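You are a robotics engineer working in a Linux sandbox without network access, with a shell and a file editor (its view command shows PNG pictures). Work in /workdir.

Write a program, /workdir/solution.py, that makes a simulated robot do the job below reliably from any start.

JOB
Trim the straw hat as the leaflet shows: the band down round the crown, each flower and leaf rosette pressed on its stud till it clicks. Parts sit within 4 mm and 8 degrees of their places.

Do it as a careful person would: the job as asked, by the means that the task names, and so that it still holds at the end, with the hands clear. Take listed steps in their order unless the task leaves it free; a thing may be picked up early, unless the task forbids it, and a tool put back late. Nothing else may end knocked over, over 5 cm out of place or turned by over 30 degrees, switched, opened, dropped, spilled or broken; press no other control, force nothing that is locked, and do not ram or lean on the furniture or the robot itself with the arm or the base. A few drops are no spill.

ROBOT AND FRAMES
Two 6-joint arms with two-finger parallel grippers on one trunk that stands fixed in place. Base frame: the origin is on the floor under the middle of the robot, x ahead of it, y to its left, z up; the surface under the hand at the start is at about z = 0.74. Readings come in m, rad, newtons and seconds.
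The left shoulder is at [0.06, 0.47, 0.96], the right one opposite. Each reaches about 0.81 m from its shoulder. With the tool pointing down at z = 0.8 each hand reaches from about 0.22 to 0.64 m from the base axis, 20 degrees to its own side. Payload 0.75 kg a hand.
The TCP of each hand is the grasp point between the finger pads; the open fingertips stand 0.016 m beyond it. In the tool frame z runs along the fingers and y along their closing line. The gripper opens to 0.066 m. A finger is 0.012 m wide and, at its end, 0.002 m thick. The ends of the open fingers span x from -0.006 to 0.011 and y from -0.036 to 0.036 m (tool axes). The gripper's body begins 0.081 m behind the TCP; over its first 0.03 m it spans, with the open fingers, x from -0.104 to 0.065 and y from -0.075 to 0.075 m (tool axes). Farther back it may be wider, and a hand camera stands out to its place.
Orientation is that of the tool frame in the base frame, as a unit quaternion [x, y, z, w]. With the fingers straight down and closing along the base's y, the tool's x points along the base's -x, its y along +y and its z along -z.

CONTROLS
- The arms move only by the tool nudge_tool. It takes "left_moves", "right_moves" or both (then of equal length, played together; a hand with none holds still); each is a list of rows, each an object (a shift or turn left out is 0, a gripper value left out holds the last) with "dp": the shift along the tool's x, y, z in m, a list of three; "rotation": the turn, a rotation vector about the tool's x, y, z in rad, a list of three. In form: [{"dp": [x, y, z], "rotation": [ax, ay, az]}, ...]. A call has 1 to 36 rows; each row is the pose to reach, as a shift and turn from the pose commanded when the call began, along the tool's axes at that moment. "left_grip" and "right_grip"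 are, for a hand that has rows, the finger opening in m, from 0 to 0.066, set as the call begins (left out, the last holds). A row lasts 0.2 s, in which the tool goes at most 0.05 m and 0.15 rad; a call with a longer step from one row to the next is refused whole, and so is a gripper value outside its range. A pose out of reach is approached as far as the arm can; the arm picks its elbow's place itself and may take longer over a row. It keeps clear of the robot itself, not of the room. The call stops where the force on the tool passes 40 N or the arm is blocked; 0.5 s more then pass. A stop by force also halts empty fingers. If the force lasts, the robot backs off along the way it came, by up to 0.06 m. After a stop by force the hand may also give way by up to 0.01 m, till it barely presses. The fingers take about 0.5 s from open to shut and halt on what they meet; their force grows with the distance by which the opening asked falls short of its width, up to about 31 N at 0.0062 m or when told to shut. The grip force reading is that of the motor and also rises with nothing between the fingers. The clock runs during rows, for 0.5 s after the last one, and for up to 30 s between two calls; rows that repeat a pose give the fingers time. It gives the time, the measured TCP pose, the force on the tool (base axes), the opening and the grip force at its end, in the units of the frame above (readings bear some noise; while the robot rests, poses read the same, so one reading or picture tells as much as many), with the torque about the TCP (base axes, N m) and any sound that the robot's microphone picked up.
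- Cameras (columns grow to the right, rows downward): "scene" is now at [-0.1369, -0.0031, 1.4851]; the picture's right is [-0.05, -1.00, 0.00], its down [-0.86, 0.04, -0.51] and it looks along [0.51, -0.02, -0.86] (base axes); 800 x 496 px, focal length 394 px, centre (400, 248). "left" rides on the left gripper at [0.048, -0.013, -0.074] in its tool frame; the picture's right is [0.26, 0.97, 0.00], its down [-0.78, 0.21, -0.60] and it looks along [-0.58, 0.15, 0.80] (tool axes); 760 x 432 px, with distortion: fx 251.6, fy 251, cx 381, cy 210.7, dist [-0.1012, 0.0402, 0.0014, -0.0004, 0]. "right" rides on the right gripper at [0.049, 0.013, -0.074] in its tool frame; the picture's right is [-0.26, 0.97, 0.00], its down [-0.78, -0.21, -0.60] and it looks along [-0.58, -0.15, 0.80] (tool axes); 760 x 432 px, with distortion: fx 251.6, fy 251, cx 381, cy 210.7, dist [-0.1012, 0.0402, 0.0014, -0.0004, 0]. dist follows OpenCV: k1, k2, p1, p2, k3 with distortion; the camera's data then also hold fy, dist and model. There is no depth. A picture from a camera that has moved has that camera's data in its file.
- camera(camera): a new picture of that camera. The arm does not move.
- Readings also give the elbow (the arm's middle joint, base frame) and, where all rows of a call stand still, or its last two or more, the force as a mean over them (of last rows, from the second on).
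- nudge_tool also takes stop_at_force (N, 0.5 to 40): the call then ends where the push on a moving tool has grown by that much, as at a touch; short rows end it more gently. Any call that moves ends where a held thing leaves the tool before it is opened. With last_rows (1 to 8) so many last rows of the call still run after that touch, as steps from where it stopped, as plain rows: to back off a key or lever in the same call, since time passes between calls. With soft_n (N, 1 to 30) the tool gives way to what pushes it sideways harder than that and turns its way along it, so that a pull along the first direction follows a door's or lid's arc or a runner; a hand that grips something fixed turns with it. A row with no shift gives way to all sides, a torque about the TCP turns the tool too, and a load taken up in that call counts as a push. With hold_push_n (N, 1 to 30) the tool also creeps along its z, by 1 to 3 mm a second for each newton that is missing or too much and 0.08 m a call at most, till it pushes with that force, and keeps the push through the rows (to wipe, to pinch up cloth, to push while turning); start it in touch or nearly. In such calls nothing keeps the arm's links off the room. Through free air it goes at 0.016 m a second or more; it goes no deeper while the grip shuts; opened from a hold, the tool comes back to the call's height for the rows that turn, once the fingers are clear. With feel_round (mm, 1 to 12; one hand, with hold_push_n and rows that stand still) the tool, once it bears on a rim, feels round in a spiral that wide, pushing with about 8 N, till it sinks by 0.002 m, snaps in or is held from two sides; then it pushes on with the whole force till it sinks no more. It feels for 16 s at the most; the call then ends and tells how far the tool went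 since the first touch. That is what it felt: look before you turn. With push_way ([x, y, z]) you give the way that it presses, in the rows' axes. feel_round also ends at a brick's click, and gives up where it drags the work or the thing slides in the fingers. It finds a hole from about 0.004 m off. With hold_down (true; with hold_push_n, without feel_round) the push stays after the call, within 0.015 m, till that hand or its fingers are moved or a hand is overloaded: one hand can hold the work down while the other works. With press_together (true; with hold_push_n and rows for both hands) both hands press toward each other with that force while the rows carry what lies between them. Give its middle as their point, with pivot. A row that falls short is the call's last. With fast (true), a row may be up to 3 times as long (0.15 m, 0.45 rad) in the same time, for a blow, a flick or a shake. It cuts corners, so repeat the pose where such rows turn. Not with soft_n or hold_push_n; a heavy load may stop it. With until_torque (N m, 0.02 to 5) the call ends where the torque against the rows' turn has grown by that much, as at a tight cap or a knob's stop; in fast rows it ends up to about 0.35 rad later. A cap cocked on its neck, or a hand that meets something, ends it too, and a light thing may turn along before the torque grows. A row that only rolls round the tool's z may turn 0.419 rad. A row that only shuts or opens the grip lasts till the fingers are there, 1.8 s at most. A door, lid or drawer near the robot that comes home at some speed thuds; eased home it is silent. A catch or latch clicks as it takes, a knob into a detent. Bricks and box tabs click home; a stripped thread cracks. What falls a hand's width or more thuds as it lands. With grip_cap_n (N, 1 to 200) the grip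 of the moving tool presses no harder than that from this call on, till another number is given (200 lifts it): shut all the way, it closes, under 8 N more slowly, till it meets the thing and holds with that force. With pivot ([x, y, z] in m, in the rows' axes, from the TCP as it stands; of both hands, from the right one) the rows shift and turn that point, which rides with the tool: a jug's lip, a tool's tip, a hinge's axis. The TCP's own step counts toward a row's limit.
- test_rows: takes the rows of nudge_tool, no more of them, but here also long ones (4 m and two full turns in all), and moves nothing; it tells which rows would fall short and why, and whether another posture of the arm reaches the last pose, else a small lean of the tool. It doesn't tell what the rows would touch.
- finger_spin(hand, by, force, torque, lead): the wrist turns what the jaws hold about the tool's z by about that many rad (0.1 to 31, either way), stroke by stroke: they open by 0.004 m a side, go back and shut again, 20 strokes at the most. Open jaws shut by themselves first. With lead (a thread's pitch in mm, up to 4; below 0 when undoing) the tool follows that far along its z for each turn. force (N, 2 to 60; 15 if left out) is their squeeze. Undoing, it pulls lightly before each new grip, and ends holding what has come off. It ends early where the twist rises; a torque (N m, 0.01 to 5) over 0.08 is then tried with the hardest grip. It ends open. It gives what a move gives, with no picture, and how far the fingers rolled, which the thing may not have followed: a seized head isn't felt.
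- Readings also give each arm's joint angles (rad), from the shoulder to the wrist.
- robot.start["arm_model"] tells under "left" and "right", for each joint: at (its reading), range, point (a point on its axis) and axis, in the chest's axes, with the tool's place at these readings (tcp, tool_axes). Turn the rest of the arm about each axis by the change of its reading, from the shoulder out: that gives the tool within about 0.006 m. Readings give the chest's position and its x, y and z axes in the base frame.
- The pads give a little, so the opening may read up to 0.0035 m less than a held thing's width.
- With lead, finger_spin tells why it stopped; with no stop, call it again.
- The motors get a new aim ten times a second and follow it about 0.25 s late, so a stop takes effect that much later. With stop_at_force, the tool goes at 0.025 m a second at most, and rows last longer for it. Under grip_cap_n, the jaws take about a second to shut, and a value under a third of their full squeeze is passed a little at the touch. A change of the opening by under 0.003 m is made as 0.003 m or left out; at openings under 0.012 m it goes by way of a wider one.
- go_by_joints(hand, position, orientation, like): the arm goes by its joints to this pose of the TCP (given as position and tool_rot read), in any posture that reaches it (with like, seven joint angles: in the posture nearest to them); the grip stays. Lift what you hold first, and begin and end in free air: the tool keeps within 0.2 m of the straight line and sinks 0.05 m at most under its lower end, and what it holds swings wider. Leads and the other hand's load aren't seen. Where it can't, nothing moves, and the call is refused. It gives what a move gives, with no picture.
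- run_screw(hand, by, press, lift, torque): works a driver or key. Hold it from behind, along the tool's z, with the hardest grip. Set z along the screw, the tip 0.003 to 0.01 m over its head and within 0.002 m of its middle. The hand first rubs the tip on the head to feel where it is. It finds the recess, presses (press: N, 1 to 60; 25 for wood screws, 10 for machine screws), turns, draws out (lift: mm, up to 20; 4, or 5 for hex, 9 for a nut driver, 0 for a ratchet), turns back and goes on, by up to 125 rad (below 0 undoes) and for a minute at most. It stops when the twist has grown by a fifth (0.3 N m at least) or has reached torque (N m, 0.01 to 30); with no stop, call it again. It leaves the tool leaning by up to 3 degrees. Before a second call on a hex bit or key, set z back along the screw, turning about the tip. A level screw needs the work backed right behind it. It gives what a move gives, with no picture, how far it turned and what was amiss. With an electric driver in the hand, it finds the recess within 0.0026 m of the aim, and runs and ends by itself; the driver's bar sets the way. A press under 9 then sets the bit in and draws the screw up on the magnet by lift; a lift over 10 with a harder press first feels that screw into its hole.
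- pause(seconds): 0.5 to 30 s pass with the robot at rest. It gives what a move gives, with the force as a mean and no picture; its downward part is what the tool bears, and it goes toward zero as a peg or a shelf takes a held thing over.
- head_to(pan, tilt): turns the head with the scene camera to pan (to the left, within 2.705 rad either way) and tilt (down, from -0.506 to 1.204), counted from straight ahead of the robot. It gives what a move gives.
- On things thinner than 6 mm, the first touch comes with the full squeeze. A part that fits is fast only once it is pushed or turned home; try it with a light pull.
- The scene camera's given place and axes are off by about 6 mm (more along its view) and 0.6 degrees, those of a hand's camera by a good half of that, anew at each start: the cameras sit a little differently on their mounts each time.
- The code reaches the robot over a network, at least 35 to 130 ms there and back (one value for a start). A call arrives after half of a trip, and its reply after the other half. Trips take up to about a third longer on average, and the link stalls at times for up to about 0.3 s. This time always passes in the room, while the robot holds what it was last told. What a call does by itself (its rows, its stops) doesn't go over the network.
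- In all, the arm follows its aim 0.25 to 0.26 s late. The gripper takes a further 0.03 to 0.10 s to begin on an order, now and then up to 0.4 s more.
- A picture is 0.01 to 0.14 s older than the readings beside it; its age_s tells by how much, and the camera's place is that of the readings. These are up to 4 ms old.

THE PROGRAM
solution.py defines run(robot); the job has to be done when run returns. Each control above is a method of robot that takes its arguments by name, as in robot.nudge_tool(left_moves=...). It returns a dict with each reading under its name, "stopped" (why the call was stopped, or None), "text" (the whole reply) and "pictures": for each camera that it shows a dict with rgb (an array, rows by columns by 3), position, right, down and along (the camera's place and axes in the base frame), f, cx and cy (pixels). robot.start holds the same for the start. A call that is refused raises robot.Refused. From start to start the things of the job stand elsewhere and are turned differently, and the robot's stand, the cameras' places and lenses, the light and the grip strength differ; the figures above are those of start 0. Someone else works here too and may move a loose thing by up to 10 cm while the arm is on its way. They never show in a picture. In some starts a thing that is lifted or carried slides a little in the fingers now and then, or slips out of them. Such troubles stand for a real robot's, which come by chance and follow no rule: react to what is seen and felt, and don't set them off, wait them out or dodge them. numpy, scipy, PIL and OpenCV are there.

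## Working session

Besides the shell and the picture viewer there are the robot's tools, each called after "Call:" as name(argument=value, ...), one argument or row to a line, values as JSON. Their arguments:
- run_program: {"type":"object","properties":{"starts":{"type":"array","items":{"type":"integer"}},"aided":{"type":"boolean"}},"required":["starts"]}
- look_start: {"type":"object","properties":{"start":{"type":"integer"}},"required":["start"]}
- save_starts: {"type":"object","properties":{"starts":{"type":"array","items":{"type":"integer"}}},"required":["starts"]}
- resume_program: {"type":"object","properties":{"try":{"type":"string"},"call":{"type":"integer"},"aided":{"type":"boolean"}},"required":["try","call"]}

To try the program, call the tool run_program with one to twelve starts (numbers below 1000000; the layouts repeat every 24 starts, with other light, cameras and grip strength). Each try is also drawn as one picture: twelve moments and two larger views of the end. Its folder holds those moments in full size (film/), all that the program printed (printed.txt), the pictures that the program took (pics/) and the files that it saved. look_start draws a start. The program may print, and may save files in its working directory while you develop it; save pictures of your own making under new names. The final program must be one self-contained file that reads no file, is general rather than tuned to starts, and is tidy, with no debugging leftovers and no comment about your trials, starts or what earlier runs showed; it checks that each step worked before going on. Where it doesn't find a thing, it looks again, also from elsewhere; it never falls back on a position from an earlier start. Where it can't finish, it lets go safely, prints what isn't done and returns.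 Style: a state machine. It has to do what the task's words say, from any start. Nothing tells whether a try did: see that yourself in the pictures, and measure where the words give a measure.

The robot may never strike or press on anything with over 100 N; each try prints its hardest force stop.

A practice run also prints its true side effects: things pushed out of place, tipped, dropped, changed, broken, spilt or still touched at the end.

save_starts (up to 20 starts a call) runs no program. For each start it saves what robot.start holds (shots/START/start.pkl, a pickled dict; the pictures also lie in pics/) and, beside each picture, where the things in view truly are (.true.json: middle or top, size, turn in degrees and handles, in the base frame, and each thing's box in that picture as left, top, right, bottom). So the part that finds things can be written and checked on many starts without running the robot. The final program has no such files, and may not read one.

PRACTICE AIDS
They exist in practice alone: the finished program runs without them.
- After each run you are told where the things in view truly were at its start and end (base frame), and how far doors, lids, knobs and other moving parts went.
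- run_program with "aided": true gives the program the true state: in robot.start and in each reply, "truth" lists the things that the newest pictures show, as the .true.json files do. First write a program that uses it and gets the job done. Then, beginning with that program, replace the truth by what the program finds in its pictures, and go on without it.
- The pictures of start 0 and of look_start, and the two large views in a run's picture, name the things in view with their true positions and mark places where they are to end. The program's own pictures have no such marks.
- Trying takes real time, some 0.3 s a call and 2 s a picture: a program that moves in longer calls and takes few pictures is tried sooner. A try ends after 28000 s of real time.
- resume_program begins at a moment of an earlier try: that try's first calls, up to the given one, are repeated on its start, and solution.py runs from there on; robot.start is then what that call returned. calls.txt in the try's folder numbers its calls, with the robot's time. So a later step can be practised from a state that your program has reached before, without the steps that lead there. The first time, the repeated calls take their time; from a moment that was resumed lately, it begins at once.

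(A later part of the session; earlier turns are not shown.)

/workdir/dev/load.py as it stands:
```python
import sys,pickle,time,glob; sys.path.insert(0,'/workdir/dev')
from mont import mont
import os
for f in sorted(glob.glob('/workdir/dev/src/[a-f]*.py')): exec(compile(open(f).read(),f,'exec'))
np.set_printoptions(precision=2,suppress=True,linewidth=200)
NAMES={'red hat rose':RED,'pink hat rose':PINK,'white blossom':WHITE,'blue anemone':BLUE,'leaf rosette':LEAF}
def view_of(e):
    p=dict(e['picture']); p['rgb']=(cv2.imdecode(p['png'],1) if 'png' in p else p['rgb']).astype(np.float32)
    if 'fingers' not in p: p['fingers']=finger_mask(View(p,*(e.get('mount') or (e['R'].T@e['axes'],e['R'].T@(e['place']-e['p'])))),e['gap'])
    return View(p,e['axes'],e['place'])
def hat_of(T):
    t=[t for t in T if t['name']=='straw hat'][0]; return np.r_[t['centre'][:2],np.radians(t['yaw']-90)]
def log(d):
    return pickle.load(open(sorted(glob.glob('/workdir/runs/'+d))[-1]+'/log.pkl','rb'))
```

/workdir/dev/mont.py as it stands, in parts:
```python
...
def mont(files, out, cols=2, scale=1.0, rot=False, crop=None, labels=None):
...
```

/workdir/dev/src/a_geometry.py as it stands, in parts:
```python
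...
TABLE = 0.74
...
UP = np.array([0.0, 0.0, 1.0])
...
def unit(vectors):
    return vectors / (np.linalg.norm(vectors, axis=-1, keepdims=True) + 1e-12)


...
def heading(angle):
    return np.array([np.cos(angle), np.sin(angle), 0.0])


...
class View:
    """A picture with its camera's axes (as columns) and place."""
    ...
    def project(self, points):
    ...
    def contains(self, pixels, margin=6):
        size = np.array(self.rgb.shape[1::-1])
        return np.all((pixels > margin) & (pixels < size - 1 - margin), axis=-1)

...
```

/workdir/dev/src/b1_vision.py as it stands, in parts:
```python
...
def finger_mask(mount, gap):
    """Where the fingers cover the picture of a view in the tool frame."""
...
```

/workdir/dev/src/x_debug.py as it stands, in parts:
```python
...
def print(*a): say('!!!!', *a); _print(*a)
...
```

Call:
run_program(
  starts=[115,201,202,203,204,205,206,207,208,209,212,213],
  aided=true,
)

```text
start 115: the program ran to its end; ended at 1040 s after 555 calls; force stops 0; side effects: none; picture: runs/030_start115/film.png
truly, at the start (base frame, m): straw hat middle [0.413, -0.038, 0.778], turned -90.0 degrees; blue hat band middle [0.366, 0.364, 0.756], turned 180.0 degrees; leaf rosette middle [0.253, -0.251, 0.752], turned -86.0 degrees; blue anemone middle [0.393, -0.386, 0.751], turned -8.0 degrees; pink hat rose middle [0.478, 0.175, 0.756], turned 17.0 degrees; white blossom middle [0.313, -0.436, 0.751], turned -108.0 degrees; red hat rose middle [0.372, -0.254, 0.758], turned 58.0 degrees; white blossom middle [0.612, -0.211, 0.751], turned 119.0 degrees; pink hat rose middle [0.455, -0.334, 0.756], turned 0.0 degrees; blue anemone middle [0.544, 0.284, 0.751], turned -5.0 degrees; leaf rosette middle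 [0.536, -0.305, 0.752], turned -101.0 degrees; leaflet middle [0.712, 0.07, 0.873], turned -94.0 degrees
truly, at the end (base frame, m): straw hat middle [0.411, -0.04, 0.778], turned -90.0 degrees; blue hat band middle [0.41, -0.04, 0.76], turned 43.0 degrees; leaf rosette middle [0.471, 0.065, 0.757], turned 110.0 degrees; blue anemone middle [0.41, -0.16, 0.756], turned 146.0 degrees; pink hat rose middle [0.351, 0.064, 0.761], turned 5.0 degrees; white blossom middle [0.307, -0.1, 0.756], turned -167.0 degrees; red hat rose middle [0.291, -0.04, 0.763], turned 95.0 degrees; white blossom middle [0.307, 0.02, 0.756], turned 54.0 degrees; pink hat rose middle [0.351, -0.144, 0.761], turned 139.0 degrees; blue anemone middle [0.411, 0.08, 0.756], turned -31.0 degrees; leaf rosette middle [0.472, -0.143, 0.757], turned 48.0 degrees; drilled block middle [0.508, 0.855, 0.761], turned -90.0 degrees
The hat is trimmed.

start 201: the program ran to its end; ended at 1363 s after 742 calls; force stops 0; side effects: none; picture: runs/030_start201/film.png
truly, at the start (base frame, m): straw hat middle [0.397, -0.051, 0.778], turned -177.0 degrees; blue hat band middle [0.318, 0.264, 0.756], turned -101.0 degrees; leaf rosette middle [0.46, -0.288, 0.752], turned 144.0 degrees; blue anemone middle [0.423, -0.525, 0.751], turned -147.0 degrees; pink hat rose middle [0.516, 0.172, 0.756], turned 69.0 degrees; white blossom middle [0.225, -0.459, 0.751], turned 78.0 degrees; red hat rose middle [0.292, -0.37, 0.758], turned 82.0 degrees; white blossom middle [0.317, -0.276, 0.751], turned -66.0 degrees; pink hat rose middle [0.394, -0.383, 0.756], turned -26.0 degrees; blue anemone middle [0.512, 0.294, 0.751], turned 145.0 degrees; leaf rosette middle [0.343, -0.528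, 0.752], turned 12.0 degrees; leaflet middle [0.694, -0.127, 0.873], turned -91.0 degrees
truly, at the end (base frame, m): straw hat middle [0.442, -0.016, 0.778], turned -98.0 degrees; blue hat band middle [0.442, -0.016, 0.76], turned -140.0 degrees; leaf rosette middle [0.488, -0.129, 0.757], turned -69.0 degrees; blue anemone middle [0.425, -0.135, 0.756], turned 52.0 degrees; pink hat rose middle [0.397, 0.095, 0.761], turned 65.0 degrees; white blossom middle [0.331, -0.061, 0.756], turned -49.0 degrees; red hat rose middle [0.323, 0.0, 0.763], turned -38.0 degrees; white blossom middle [0.348, 0.058, 0.756], turned -60.0 degrees; pink hat rose middle [0.368, -0.111, 0.761], turned 129.0 degrees; blue anemone middle [0.459, 0.102, 0.756], turned 140.0 degrees; leaf rosette middle [0.516, 0.08, 0.757], turned 96.0 degrees; drilled block middle [0.458, 0.805, 0.761], turned -90.0 degrees; large orange ribbon reel middle [0.728, -0.508, 0.753], turned -70.0 degrees
The hat is trimmed.

start 202: the program ran to its end; ended at 988 s after 556 calls; force stops 0; side effects: none; picture: runs/030_start202/film.png
truly, at the start (base frame, m): straw hat middle [0.425, -0.042, 0.778], turned -90.0 degrees; blue hat band middle [0.428, 0.359, 0.756], turned -175.0 degrees; leaf rosette middle [0.372, -0.39, 0.752], turned 137.0 degrees; blue anemone middle [0.386, -0.259, 0.751], turned -134.0 degrees; pink hat rose middle [0.569, 0.279, 0.756], turned 177.0 degrees; white blossom middle [0.584, -0.401, 0.751], turned -40.0 degrees; red hat rose middle [0.462, -0.32, 0.758], turned 104.0 degrees; white blossom middle [0.251, -0.269, 0.751], turned -12.0 degrees; pink hat rose middle [0.473, -0.251, 0.756], turned -71.0 degrees; blue anemone middle [0.369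, 0.22, 0.751], turned -21.0 degrees; leaf rosette middle [0.564, -0.283, 0.752], turned -148.0 degrees; leaflet middle [0.737, -0.146, 0.873], turned -91.0 degrees
truly, at the end (base frame, m): straw hat middle [0.429, -0.046, 0.778], turned -90.0 degrees; blue hat band middle [0.429, -0.045, 0.76], turned 151.0 degrees; leaf rosette middle [0.488, 0.057, 0.757], turned -159.0 degrees; blue anemone middle [0.429, -0.166, 0.756], turned -10.0 degrees; pink hat rose middle [0.37, 0.059, 0.761], turned 148.0 degrees; white blossom middle [0.325, 0.015, 0.756], turned -48.0 degrees; red hat rose middle [0.309, -0.045, 0.763], turned 24.0 degrees; white blossom middle [0.325, -0.105, 0.756], turned -99.0 degrees; pink hat rose middle [0.369, -0.149, 0.761], turned 50.0 degrees; blue anemone middle [0.43, 0.074, 0.756], turned -21.0 degrees; leaf rosette middle [0.491, -0.15, 0.757], turned -9.0 degrees; drilled block middle [0.508, 0.855, 0.761], turned -90.0 degrees
The hat is trimmed.

start 203: the program ran to its end; ended at 1394 s after 736 calls; force stops 0; side effects: none; picture: runs/030_start203/film.png
truly, at the start (base frame, m): straw hat middle [0.419, -0.024, 0.778], turned -2.0 degrees; blue hat band middle [0.354, 0.256, 0.756], turned 108.0 degrees; leaf rosette middle [0.281, -0.384, 0.752], turned 103.0 degrees; blue anemone middle [0.447, -0.238, 0.751], turned -120.0 degrees; pink hat rose middle [0.54, 0.373, 0.756], turned -130.0 degrees; white blossom middle [0.374, -0.249, 0.751], turned -66.0 degrees; red hat rose middle [0.668, -0.425, 0.758], turned 127.0 degrees; white blossom middle [0.25, -0.245, 0.751], turned 64.0 degrees; pink hat rose middle [0.528, -0.229, 0.756], turned -117.0 degrees; blue anemone middle [0.566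, 0.233, 0.751], turned 148.0 degrees; leaf rosette middle [0.56, -0.421, 0.752], turned -49.0 degrees; leaflet middle [0.745, 0.059, 0.873], turned -95.0 degrees
truly, at the end (base frame, m): straw hat middle [0.445, 0.001, 0.778], turned -80.0 degrees; blue hat band middle [0.444, 0.002, 0.76], turned -59.0 degrees; leaf rosette middle [0.489, 0.113, 0.757], turned -9.0 degrees; blue anemone middle [0.465, -0.117, 0.756], turned 7.0 degrees; pink hat rose middle [0.369, 0.094, 0.761], turned -91.0 degrees; white blossom middle [0.333, 0.043, 0.756], turned -60.0 degrees; red hat rose middle [0.327, -0.019, 0.763], turned 143.0 degrees; white blossom middle [0.353, -0.075, 0.756], turned 1.0 degrees; pink hat rose middle [0.403, -0.111, 0.761], turned -16.0 degrees; blue anemone middle [0.425, 0.12, 0.756], turned 95.0 degrees; leaf rosette middle [0.521, -0.09, 0.757], turned 114.0 degrees; drilled block middle [0.508, 0.855, 0.761], turned -90.0 degrees
The hat is trimmed.

start 204: the program ran to its end; ended at 1187 s after 649 calls; force stops 0; side effects: none; picture: runs/030_start204/film.png
truly, at the start (base frame, m): straw hat middle [0.425, -0.105, 0.778], turned -91.0 degrees; blue hat band middle [0.401, 0.217, 0.756], turned 63.0 degrees; leaf rosette middle [0.556, -0.324, 0.752], turned -176.0 degrees; blue anemone middle [0.588, -0.415, 0.751], turned 8.0 degrees; pink hat rose middle [0.562, 0.172, 0.756], turned 103.0 degrees; white blossom middle [0.384, -0.399, 0.751], turned -123.0 degrees; red hat rose middle [0.361, -0.306, 0.758], turned 49.0 degrees; white blossom middle [0.512, -0.404, 0.751], turned -14.0 degrees; pink hat rose middle [0.624, -0.328, 0.756], turned 137.0 degrees; blue anemone middle [0.629, 0.073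, 0.751], turned 20.0 degrees; leaf rosette middle [0.659, -0.434, 0.752], turned -140.0 degrees
truly, at the end (base frame, m): straw hat middle [0.42, -0.104, 0.778], turned -91.0 degrees; blue hat band middle [0.42, -0.104, 0.76], turned 71.0 degrees; leaf rosette middle [0.481, -0.002, 0.757], turned -173.0 degrees; blue anemone middle [0.417, -0.224, 0.756], turned 130.0 degrees; pink hat rose middle [0.358, -0.207, 0.761], turned 180.0 degrees; white blossom middle [0.315, -0.162, 0.756], turned 31.0 degrees; red hat rose middle [0.3, -0.101, 0.763], turned 91.0 degrees; white blossom middle [0.318, -0.042, 0.756], turned -11.0 degrees; pink hat rose middle [0.362, 0.001, 0.761], turned 113.0 degrees; blue anemone middle [0.423, 0.016, 0.756], turned -45.0 degrees; leaf rosette middle [0.479, -0.21, 0.757], turned -15.0 degrees; drilled block middle [0.558, 0.805, 0.761], turned -90.0 degrees
The hat is trimmed.

start 205: the program ran to its end; ended at 1796 s after 1008 calls; force stops 0; side effects: none; picture: runs/030_start205/film.png
truly, at the start (base frame, m): straw hat middle [0.413, -0.038, 0.778], turned -90.0 degrees; blue hat band middle [0.358, 0.24, 0.756], turned 98.0 degrees; leaf rosette middle [0.478, -0.279, 0.752], turned 69.0 degrees; blue anemone middle [0.514, -0.493, 0.751], turned 60.0 degrees; pink hat rose middle [0.672, 0.239, 0.756], turned 133.0 degrees; white blossom middle [0.296, -0.47, 0.751], turned 33.0 degrees; red hat rose middle [0.364, -0.28, 0.758], turned 21.0 degrees; white blossom middle [0.281, -0.272, 0.751], turned 52.0 degrees; pink hat rose middle [0.541, -0.394, 0.756], turned -137.0 degrees; blue anemone middle [0.565, 0.172, 0.751], turned -161.0 degrees; leaf rosette middle [0.256, -0.349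, 0.752], turned 161.0 degrees; leaflet middle [0.744, -0.141, 0.873], turned -85.0 degrees
truly, at the end (base frame, m): straw hat middle [0.45, 0.0, 0.778], turned -85.0 degrees; blue hat band middle [0.449, 0.001, 0.76], turned 85.0 degrees; leaf rosette middle [0.517, -0.1, 0.757], turned -133.0 degrees; blue anemone middle [0.46, -0.119, 0.756], turned -144.0 degrees; pink hat rose middle [0.382, 0.099, 0.761], turned 60.0 degrees; white blossom middle [0.342, 0.052, 0.756], turned 139.0 degrees; red hat rose middle [0.331, -0.009, 0.763], turned 93.0 degrees; white blossom middle [0.352, -0.068, 0.756], turned -36.0 degrees; pink hat rose middle [0.399, -0.108, 0.761], turned 18.0 degrees; blue anemone middle [0.441, 0.12, 0.756], turned 165.0 degrees; leaf rosette middle [0.5, 0.109, 0.757], turned 175.0 degrees; drilled block middle [0.508, 0.855, 0.761], turned -90.0 degrees
seat_flower: the right arm was stopped on its way
put_back: the white blossom slipped out
set_down: the right arm was stopped on its way
put_back: the leaf rosette slipped out
The hat is trimmed.

start 206: the program ran to its end; ended at 1262 s after 712 calls; force stops 0; side effects: none; picture: runs/030_start206/film.png
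truly, at the start (base frame, m): straw hat middle [0.413, -0.038, 0.778], turned -90.0 degrees; blue hat band middle [0.313, 0.267, 0.756], turned -89.0 degrees; leaf rosette middle [0.285, -0.235, 0.752], turned -118.0 degrees; blue anemone middle [0.605, -0.216, 0.751], turned -82.0 degrees; pink hat rose middle [0.487, 0.167, 0.756], turned 126.0 degrees; white blossom middle [0.31, -0.368, 0.751], turned -131.0 degrees; red hat rose middle [0.448, -0.289, 0.758], turned 7.0 degrees; white blossom middle [0.647, -0.326, 0.751], turned 150.0 degrees; pink hat rose middle [0.572, -0.529, 0.756], turned 126.0 degrees; blue anemone middle [0.54, 0.243, 0.751], turned 49.0 degrees; leaf rosette middle [0.377, -0.459, 0.752], turned -58.0 degrees; leaflet middle [0.759, 0.049, 0.873], turned -91.0 degrees
truly, at the end (base frame, m): straw hat middle [0.41, 0.004, 0.778], turned -104.0 degrees; blue hat band middle [0.411, 0.005, 0.76], turned 128.0 degrees; leaf rosette middle [0.493, 0.091, 0.757], turned 115.0 degrees; blue anemone middle [0.381, -0.113, 0.756], turned 26.0 degrees; pink hat rose middle [0.377, 0.119, 0.761], turned 109.0 degrees; white blossom middle [0.324, 0.087, 0.756], turned 145.0 degrees; red hat rose middle [0.294, 0.033, 0.763], turned 47.0 degrees; white blossom middle [0.295, -0.029, 0.756], turned 172.0 degrees; pink hat rose middle [0.327, -0.083, 0.761], turned -151.0 degrees; blue anemone middle [0.44, 0.12, 0.756], turned 21.0 degrees; leaf rosette middle [0.442, -0.11, 0.757], turned 124.0 degrees; drilled block middle [0.508, 0.855, 0.761], turned -90.0 degrees
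calibrate_arms: the hat has moved between its pictures
The hat is trimmed.

start 207: the program ran to its end; ended at 1106 s after 626 calls; force stops 0; side effects: none; picture: runs/030_start207/film.png
truly, at the start (base frame, m): straw hat middle [0.413, -0.038, 0.778], turned -90.0 degrees; blue hat band middle [0.336, 0.274, 0.756], turned -105.0 degrees; leaf rosette middle [0.298, -0.265, 0.752], turned -92.0 degrees; blue anemone middle [0.631, -0.346, 0.751], turned 95.0 degrees; pink hat rose middle [0.555, 0.196, 0.756], turned -8.0 degrees; white blossom middle [0.542, -0.279, 0.751], turned 161.0 degrees; red hat rose middle [0.344, -0.352, 0.758], turned -110.0 degrees; white blossom middle [0.444, -0.271, 0.751], turned -101.0 degrees; pink hat rose middle [0.402, -0.445, 0.756], turned -113.0 degrees; blue anemone middle [0.509, 0.325, 0.751], turned -38.0 degrees; leaf rosette middle [0.655, -0.243, 0.752], turned 104.0 degrees; leaflet middle [0.719, 0.04, 0.873], turned -92.0 degrees
truly, at the end (base frame, m): straw hat middle [0.459, 0.003, 0.778], turned -88.0 degrees; blue hat band middle [0.459, 0.004, 0.76], turned 153.0 degrees; leaf rosette middle [0.514, 0.111, 0.757], turned 125.0 degrees; blue anemone middle [0.463, -0.117, 0.756], turned -157.0 degrees; pink hat rose middle [0.395, 0.105, 0.761], turned -35.0 degrees; white blossom middle [0.357, -0.061, 0.756], turned -129.0 degrees; red hat rose middle [0.339, -0.001, 0.763], turned -39.0 degrees; white blossom middle [0.353, 0.059, 0.756], turned -75.0 degrees; pink hat rose middle [0.403, -0.103, 0.761], turned 53.0 degrees; blue anemone middle [0.454, 0.123, 0.756], turned -56.0 degrees; leaf rosette middle [0.521, -0.099, 0.757], turned -154.0 degrees; drilled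 block middle [0.508, 0.855, 0.761], turned -90.0 degrees
The hat is trimmed.

start 208: the program ran to its end; ended at 1046 s after 573 calls; force stops 0; side effects: none; picture: runs/030_start208/film.png
truly, at the start (base frame, m): straw hat middle [0.469, -0.044, 0.778], turned -95.0 degrees; blue hat band middle [0.418, 0.254, 0.756], turned -98.0 degrees; leaf rosette middle [0.321, -0.41, 0.752], turned 27.0 degrees; blue anemone middle [0.394, -0.326, 0.751], turned 180.0 degrees; pink hat rose middle [0.575, 0.278, 0.756], turned -54.0 degrees; white blossom middle [0.494, -0.425, 0.751], turned 142.0 degrees; red hat rose middle [0.433, -0.52, 0.758], turned 109.0 degrees; white blossom middle [0.535, -0.279, 0.751], turned 51.0 degrees; pink hat rose middle [0.412, -0.394, 0.756], turned -86.0 degrees; blue anemone middle [0.601, 0.163, 0.751], turned 128.0 degrees; leaf rosette middle [0.624, -0.269, 0.752], turned -1.0 degrees; drilled block middle [0.558, 0.855, 0.761], turned -90.0 degrees
truly, at the end (base frame, m): straw hat middle [0.458, -0.041, 0.778], turned -94.0 degrees; blue hat band middle [0.457, -0.041, 0.76], turned -114.0 degrees; leaf rosette middle [0.524, 0.06, 0.757], turned 123.0 degrees; blue anemone middle [0.449, -0.161, 0.756], turned -39.0 degrees; pink hat rose middle [0.405, 0.067, 0.761], turned -77.0 degrees; white blossom middle [0.358, 0.026, 0.756], turned 171.0 degrees; red hat rose middle [0.338, -0.032, 0.763], turned -177.0 degrees; white blossom middle [0.35, -0.093, 0.756], turned 116.0 degrees; pink hat rose middle [0.39, -0.14, 0.761], turned 66.0 degrees; blue anemone middle [0.466, 0.079, 0.756], turned 55.0 degrees; leaf rosette middle [0.509, -0.147, 0.757], turned 115.0 degrees
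The hat is trimmed.

start 209: the program ran to its end; ended at 1102 s after 617 calls; force stops 0; side effects: none; picture: runs/030_start209/film.png
truly, at the start (base frame, m): straw hat middle [0.485, -0.041, 0.778], turned -91.0 degrees; blue hat band middle [0.469, 0.355, 0.756], turned -86.0 degrees; leaf rosette middle [0.307, -0.27, 0.752], turned -110.0 degrees; blue anemone middle [0.355, -0.449, 0.751], turned 153.0 degrees; pink hat rose middle [0.612, 0.283, 0.756], turned -2.0 degrees; white blossom middle [0.59, -0.282, 0.751], turned 97.0 degrees; red hat rose middle [0.346, -0.342, 0.758], turned 5.0 degrees; white blossom middle [0.492, -0.318, 0.751], turned -174.0 degrees; pink hat rose middle [0.411, -0.272, 0.756], turned 123.0 degrees; blue anemone middle [0.575, 0.17, 0.751], turned -106.0 degrees; leaf rosette middle [0.453, -0.476, 0.752], turned -65.0 degrees
truly, at the end (base frame, m): straw hat middle [0.461, 0.011, 0.778], turned -93.0 degrees; blue hat band middle [0.461, 0.01, 0.76], turned -124.0 degrees; leaf rosette middle [0.527, 0.109, 0.757], turned -80.0 degrees; blue anemone middle [0.454, -0.109, 0.756], turned -45.0 degrees; pink hat rose middle [0.406, 0.118, 0.761], turned -36.0 degrees; white blossom middle [0.354, -0.044, 0.756], turned 124.0 degrees; red hat rose middle [0.341, 0.017, 0.763], turned 58.0 degrees; white blossom middle [0.36, 0.076, 0.756], turned -157.0 degrees; pink hat rose middle [0.395, -0.09, 0.761], turned -110.0 degrees; blue anemone middle [0.467, 0.13, 0.756], turned -146.0 degrees; leaf rosette middle [0.514, -0.095, 0.757], turned 130.0 degrees
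The hat is trimmed.

start 212: the program ran to its end; ended at 1048 s after 563 calls; force stops 0; side effects: none; picture: runs/030_start212/film.png
truly, at the start (base frame, m): straw hat middle [0.353, 0.009, 0.778], turned -91.0 degrees; blue hat band middle [0.29, 0.297, 0.756], turned 82.0 degrees; leaf rosette middle [0.283, -0.331, 0.752], turned -63.0 degrees; blue anemone middle [0.309, -0.468, 0.751], turned -26.0 degrees; pink hat rose middle [0.475, 0.389, 0.756], turned 14.0 degrees; white blossom middle [0.46, -0.398, 0.751], turned 121.0 degrees; red hat rose middle [0.374, -0.359, 0.758], turned -20.0 degrees; white blossom middle [0.293, -0.216, 0.751], turned 99.0 degrees; pink hat rose middle [0.577, -0.271, 0.756], turned -178.0 degrees; blue anemone middle [0.57, 0.317, 0.751], turned 164.0 degrees; leaf rosette middle [0.369, -0.186, 0.752], turned 166.0 degrees; leaflet middle [0.668, 0.032, 0.873], turned -84.0 degrees
truly, at the end (base frame, m): straw hat middle [0.422, -0.007, 0.778], turned -75.0 degrees; blue hat band middle [0.422, -0.005, 0.76], turned 114.0 degrees; leaf rosette middle [0.451, 0.109, 0.757], turned 180.0 degrees; blue anemone middle [0.453, -0.122, 0.756], turned -2.0 degrees; pink hat rose middle [0.337, 0.078, 0.761], turned 57.0 degrees; white blossom middle [0.306, 0.024, 0.756], turned 156.0 degrees; red hat rose middle [0.306, -0.038, 0.763], turned 58.0 degrees; white blossom middle [0.337, -0.091, 0.756], turned 54.0 degrees; pink hat rose middle [0.391, -0.123, 0.761], turned -67.0 degrees; blue anemone middle [0.391, 0.109, 0.756], turned 138.0 degrees; leaf rosette middle [0.505, -0.092, 0.757], turned -173.0 degrees; drilled block middle [0.458, 0.855, 0.761], turned -90.0 degrees; large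 orange ribbon reel middle [0.728, -0.458, 0.753], turned -70.0 degrees; black stock box middle [0.728, 0.402, 0.769], turned -93.0 degrees
The hat is trimmed.

start 213: the program ran to its end; ended at 1726 s after 924 calls; force stops 0; side effects: none; picture: runs/030_start213/film.png
truly, at the start (base frame, m): straw hat middle [0.452, -0.024, 0.778], turned 104.0 degrees; blue hat band middle [0.395, 0.27, 0.756], turned -92.0 degrees; leaf rosette middle [0.325, -0.339, 0.752], turned -21.0 degrees; blue anemone middle [0.454, -0.511, 0.751], turned 154.0 degrees; pink hat rose middle [0.569, 0.216, 0.756], turned -79.0 degrees; white blossom middle [0.612, -0.38, 0.751], turned 60.0 degrees; red hat rose middle [0.462, -0.333, 0.758], turned -83.0 degrees; white blossom middle [0.328, -0.255, 0.751], turned 106.0 degrees; pink hat rose middle [0.486, -0.427, 0.756], turned 54.0 degrees; blue anemone middle [0.695, 0.204, 0.751], turned 153.0 degrees; leaf rosette middle [0.623, -0.277, 0.752], turned 169.0 degrees
truly, at the end (base frame, m): straw hat middle [0.456, -0.008, 0.778], turned -102.0 degrees; blue hat band middle [0.456, -0.009, 0.76], turned 39.0 degrees; leaf rosette middle [0.538, 0.081, 0.757], turned 37.0 degrees; blue anemone middle [0.43, -0.126, 0.756], turned -44.0 degrees; pink hat rose middle [0.42, 0.106, 0.761], turned -94.0 degrees; white blossom middle [0.342, -0.045, 0.756], turned 77.0 degrees; red hat rose middle [0.339, 0.017, 0.763], turned -54.0 degrees; white blossom middle [0.367, 0.073, 0.756], turned 163.0 degrees; pink hat rose middle [0.375, -0.097, 0.761], turned -168.0 degrees; blue anemone middle [0.482, 0.109, 0.756], turned 64.0 degrees; leaf rosette middle [0.492, -0.125, 0.757], turned -92.0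 degrees
The hat is trimmed.
```

```bash
cd /workdir/runs; rm -rf */pics; cat > /workdir/dev/summ.sh <<'E'
#!/bin/bash
for f in /workdir/runs/$1*/out.txt; do echo "$(basename $(dirname $f)) band:$(grep -c 'held band' $f) turn:$(grep -c ' turn_hat' $f) fetch:$(grep -c ' fetch_flower' $f) exam:$(grep -c ' examine_flower' $f) right:$(grep -c ' right_flower' $f) setdown:$(grep -c ' set_down' $f) touch:$(grep -c '   touch' $f) top:$(grep -c ' press_top' $f) push:$(grep -c ' push_band' $f) survey:$(grep -c ' survey$' $f) holdbad:$(grep -c 'hold none\|hold [0-9]* False' $f) trouble:$(grep -c '!!!!' $f)"; done
E
chmod +x /workdir/dev/summ.sh; /workdir/dev/summ.sh 030; grep -n -B6 -A14 "stopped on its way" 030_start205/out.txt | sed 's/  */ /g' | cut -c1-230
```

```text
030_start115 band:5 turn:0 fetch:10 exam:0 right:0 setdown:1 touch:10 top:0 push:0 survey:0 holdbad:0 trouble:1
030_start201 band:5 turn:5 fetch:11 exam:1 right:0 setdown:1 touch:10 top:0 push:0 survey:0 holdbad:0 trouble:1
030_start202 band:5 turn:0 fetch:10 exam:0 right:0 setdown:1 touch:10 top:0 push:0 survey:0 holdbad:0 trouble:1
030_start203 band:6 turn:5 fetch:10 exam:0 right:0 setdown:1 touch:10 top:0 push:0 survey:0 holdbad:1 trouble:1
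030_start204 band:5 turn:0 fetch:12 exam:1 right:0 setdown:2 touch:12 top:0 push:0 survey:0 holdbad:0 trouble:1
030_start205 band:5 turn:1 fetch:15 exam:3 right:2 setdown:3 touch:16 top:0 push:0 survey:2 holdbad:0 trouble:5
030_start206 band:7 turn:1 fetch:11 exam:0 right:0 setdown:2 touch:11 top:0 push:0 survey:0 holdbad:0 trouble:2
030_start207 band:5 turn:1 fetch:10 exam:0 right:0 setdown:1 touch:13 top:0 push:0 survey:0 holdbad:0 trouble:1
030_start208 band:5 turn:1 fetch:10 exam:0 right:0 setdown:1 touch:11 top:0 push:0 survey:0 holdbad:0 trouble:1
030_start209 band:5 turn:1 fetch:10 exam:0 right:0 setdown:1 touch:10 top:0 push:0 survey:0 holdbad:0 trouble:1
030_start212 band:5 turn:1 fetch:10 exam:0 right:0 setdown:1 touch:10 top:0 push:0 survey:0 holdbad:0 trouble:1
030_start213 band:5 turn:9 fetch:11 exam:0 right:0 setdown:2 touch:13 top:0 push:0 survey:0 holdbad:0 trouble:1
36- touch [0.6 0.1 5. ] push 5.1 F [-1.7 -0.5 6.6] dt 29 [ 54. 35. 100. -3. 25. 3.]
37- press h 3.9 push 5.4 F [-1. -1.6 13.3] click 0.0356
38-t=535 call=307 pic=56 fetch_flower right white blossom [ 291. -473.2 740. ] lean 0.42 stud -1 merit -1.3
39- hold 57 True gap 0.0354 foot-nom [ 0.4 -0.1 0.3] free [ 0.4 -0.1 0.3] true (array([-4.3, 5.4, 1.6]), 0)
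40-t=555 call=316 pic=58 seat_flower
41- .. 318 nudge_tool stopped in row 11 (right hand): the held thing left the tool; the commanded pose is now the measured one ['heard: thud', 'stopped in row 11 (right hand): the held thing left the tool; the commanded pose is no
42:!!!! seat_flower: the right arm was stopped on its way
43-t=560 call=318 pic=58 recover
44-t=560 call=318 pic=58 put_back
45-!!!! put_back: the white blossom slipped out
46-t=560 call=319 pic=59 recover
47-t=563 call=321 pic=59 survey
48- hat [455.6 -10.5] 181.3 true ([0.46, -0.006], 182.0)
49- leaflet [ 655. -185. 4.5] (0.6475, -0.141, 5.0) band [406.6 -40. 761.1 0.4 1.2] [0.459, -0.005, 0.76]
50- flowers 9 pin[671 232 740] lea[ 252 -354 740] blu[ 507 -494 740] pin[ 535 -400 740] lea[ 472 -286 740] whi[356 -73 744] whi[ 299 -239 740] blu[563 165 740] red[339 -13 744]
51-t=685 call=404 pic=77 fetch_flower right white blossom [ 299.3 -239.5 740. ] lean 0.42 stud -1 merit -1.3
52-t=702 call=409 pic=78 examine_flower
53- lie Lie(score=np.float64(0.38394005038505696), middle=array([ 0.3, -0.2, 0.8]), tilt=1.08, toward=np.float64(2.8560825748000966)) {'name': 'white blossom', 'centre': [0.312, -0.24, 0.753], 'size': [0.039, 0.039, 0.022], 'yaw':
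54-t=752 call=435 pic=83 right_flower
55- righting right [ 298.1 -241.4 763.6] z [ 39. -19.3 -90. ] x [-80.7 40. -43.5] -0.4 right [ 472. -360.2 764.8] z [ 41.4 -41.9 -80.8] x [ 56.8 -57.5 58.9] -0.3
56- touch [1.2 1.6 0.1] push 5.1 F [-3.5 -0.2 8.8] dt 17 [ 31. 34. 113. -60. 39. -58.]
--
95- hold 108 True gap 0.04 foot-nom [ 1. -0.7 -0.1] free [ 1.3 -0.8 -0.4] true (array([ 1.8, -5.3, 0.8]), 1)
96- touch [-0.1 0.5 4.2] push 5.3 F [-0.1 -0.3 13.3] click dt 29 [ 31. 62. 46. 25. 72. -100.]
97-t=1248 call=695 pic=109 fetch_flower right leaf rosette [ 251.9 -353.3 740. ] lean 0.32 stud None merit -1.8
98- hold 110 True gap 0.0391 foot-nom [ 0.5 -2. 0.9] free [ 0.5 -1.9 1. ] true (array([ 0.1, -8.4, 0.6]), 0)
99-t=1270 call=706 pic=111 set_down
100- .. 708 nudge_tool stopped in row 9 (right hand): the held thing left the tool; the commanded pose is now the measured one ['heard: thud', 'stopped in row 9 (right hand): the held thing left the tool; the commanded pose is now
101:!!!! set_down: the right arm was stopped on its way
102-t=1275 call=708 pic=111 recover
103-t=1275 call=708 pic=111 put_back
104-!!!! put_back: the leaf rosette slipped out
105-t=1275 call=709 pic=112 recover
106-t=1278 call=711 pic=112 survey
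107- hat [452. -7.9] 184.7 true ([0.456, -0.003], 182.0)
108- leaflet [ 655. -160. 4.5] (0.6475, -0.141, 5.0) band [406.6 -40. 761.1 0.4 1.2] [0.455, -0.003, 0.76]
109- flowers 9 lea[ 268 -248 740] lea[ 515 -108 744] whi[353 -71 744] pin[ 395 -113 744] blu[ 456 -128 744] whi[349 48 744] red[336 -12 744] pin[389 93 744] blu[449 111 744]
110-t=1409 call=802 pic=132 fetch_flower right leaf rosette [ 268.1 -248.2 740. ] lean 0.42 stud None merit -1.8
111-t=1425 call=807 pic=133 examine_flower
112- lie Lie(score=np.float64(0.29883785097114524), middle=array([ 0.3, -0.2, 0.8]), tilt=1.08, toward=np.float64(2.8824469403070667)) {'name': 'leaf rosette', 'centre': [0.278, -0.245, 0.755], 'size': [0.042, 0.044, 0.024], 'yaw'
113-t=1476 call=833 pic=138 right_flower
114- righting right [ 263.9 -246.5 763.9] z [-14.4 3.8 -98.9] x [ 95.6 -25.3 -14.9] -0.0 right [ 474.9 -237.8 767.1] z [ 76.8 -15.3 -62.2] x [-61. 12.2 -78.3] -0.2
115- touch [ 0.2 -0.1 -0.6] push 6.5 F [-3. -0.9 11.2] dt 24 [ 45. 39. 114. -98. 40. 140.]
```

View /workdir/runs/030_start213/film.png

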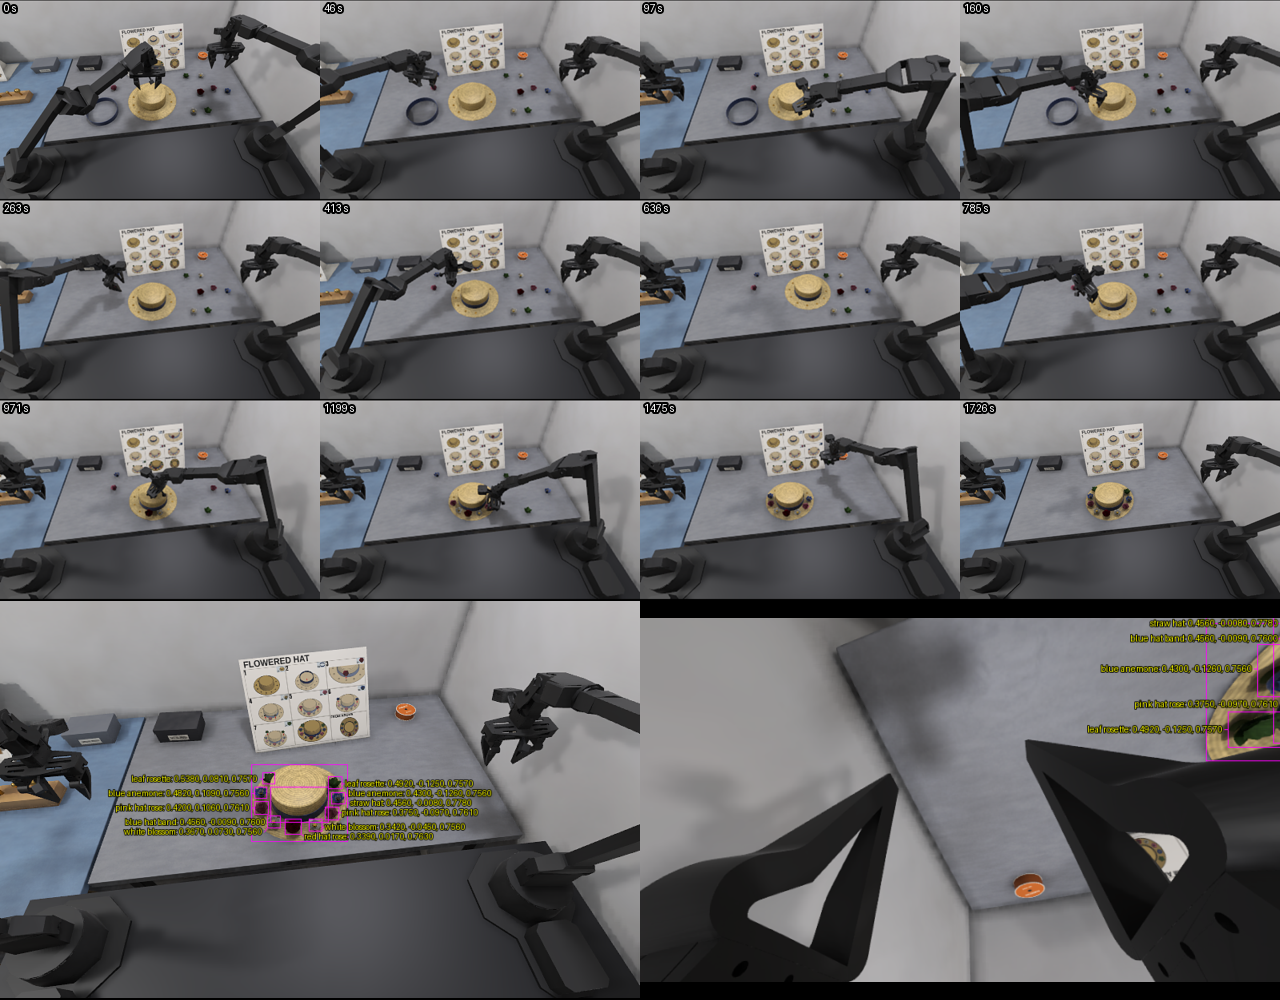

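```bash
cd /workdir/dev; cat > m.py <<'E'
from load import *
import os
ims=[];labs=[];seen=set()
for d in sorted(glob.glob('/workdir/runs/0[23]*'),reverse=True):
    n=int(d.split('start')[1])%24
    if n in seen or not os.path.exists(d+'/log.pkl'): continue
    L=log(os.path.basename(d)); T=[t for e in L for t in e['truth'] if t['name']=='leaflet' and abs(t['centre'][1])<0.4]
    if not T: continue
    t=T[0]; a=np.radians(t['yaw']+90); back=heading(a); side=heading(a-np.pi/2)
    base=np.array([t['centre'][0],t['centre'][1],TABLE])-0.0965*back
    u,v=np.meshgrid(np.linspace(-0.09,0.23,320),np.linspace(0.115,-0.01,125))
    P=base+u[...,None]*side+v[...,None]*unit(UP+0.5*back)
    best=None
    for e in L:
        if 'mount' not in e: continue
        vw=View(dict(e['picture'],rgb=np.zeros((432,760,3))),e['axes'],e['place'])
        q=P[::20,150::20].reshape(-1,3); px=vw.project(q)
        if not vw.contains(px).all() or ((q-vw.place)@vw.axes[:,2]).min()<0.05: continue
        fm=finger_mask(View(vw.picture,*e['mount']),e['gap']); s=cv2.contourArea(cv2.convexHull(px.astype(np.float32)))*(1-fm[px[:,1].astype(int),px[:,0].astype(int)].mean())**8
        if best is None or s>best[0]: best=(s,e)
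    vw=view_of(best[1]); px=vw.project(P).astype(np.float32)
    ims.append(cv2.remap(vw.rgb,px[...,0],px[...,1],cv2.INTER_LINEAR)); labs.append(str(n)); seen.add(n)
print(sorted(seen)); mont(ims,'/tmp/a.png',4,1.15,True,None,labs)
E
rm -f /tmp/a.png; python m.py
```

```text
[0, 1, 2, 3, 4, 5, 6, 7, 8, 9, 10, 11, 12, 13, 14, 15, 16, 17, 18, 19, 20, 21, 22, 23]
```

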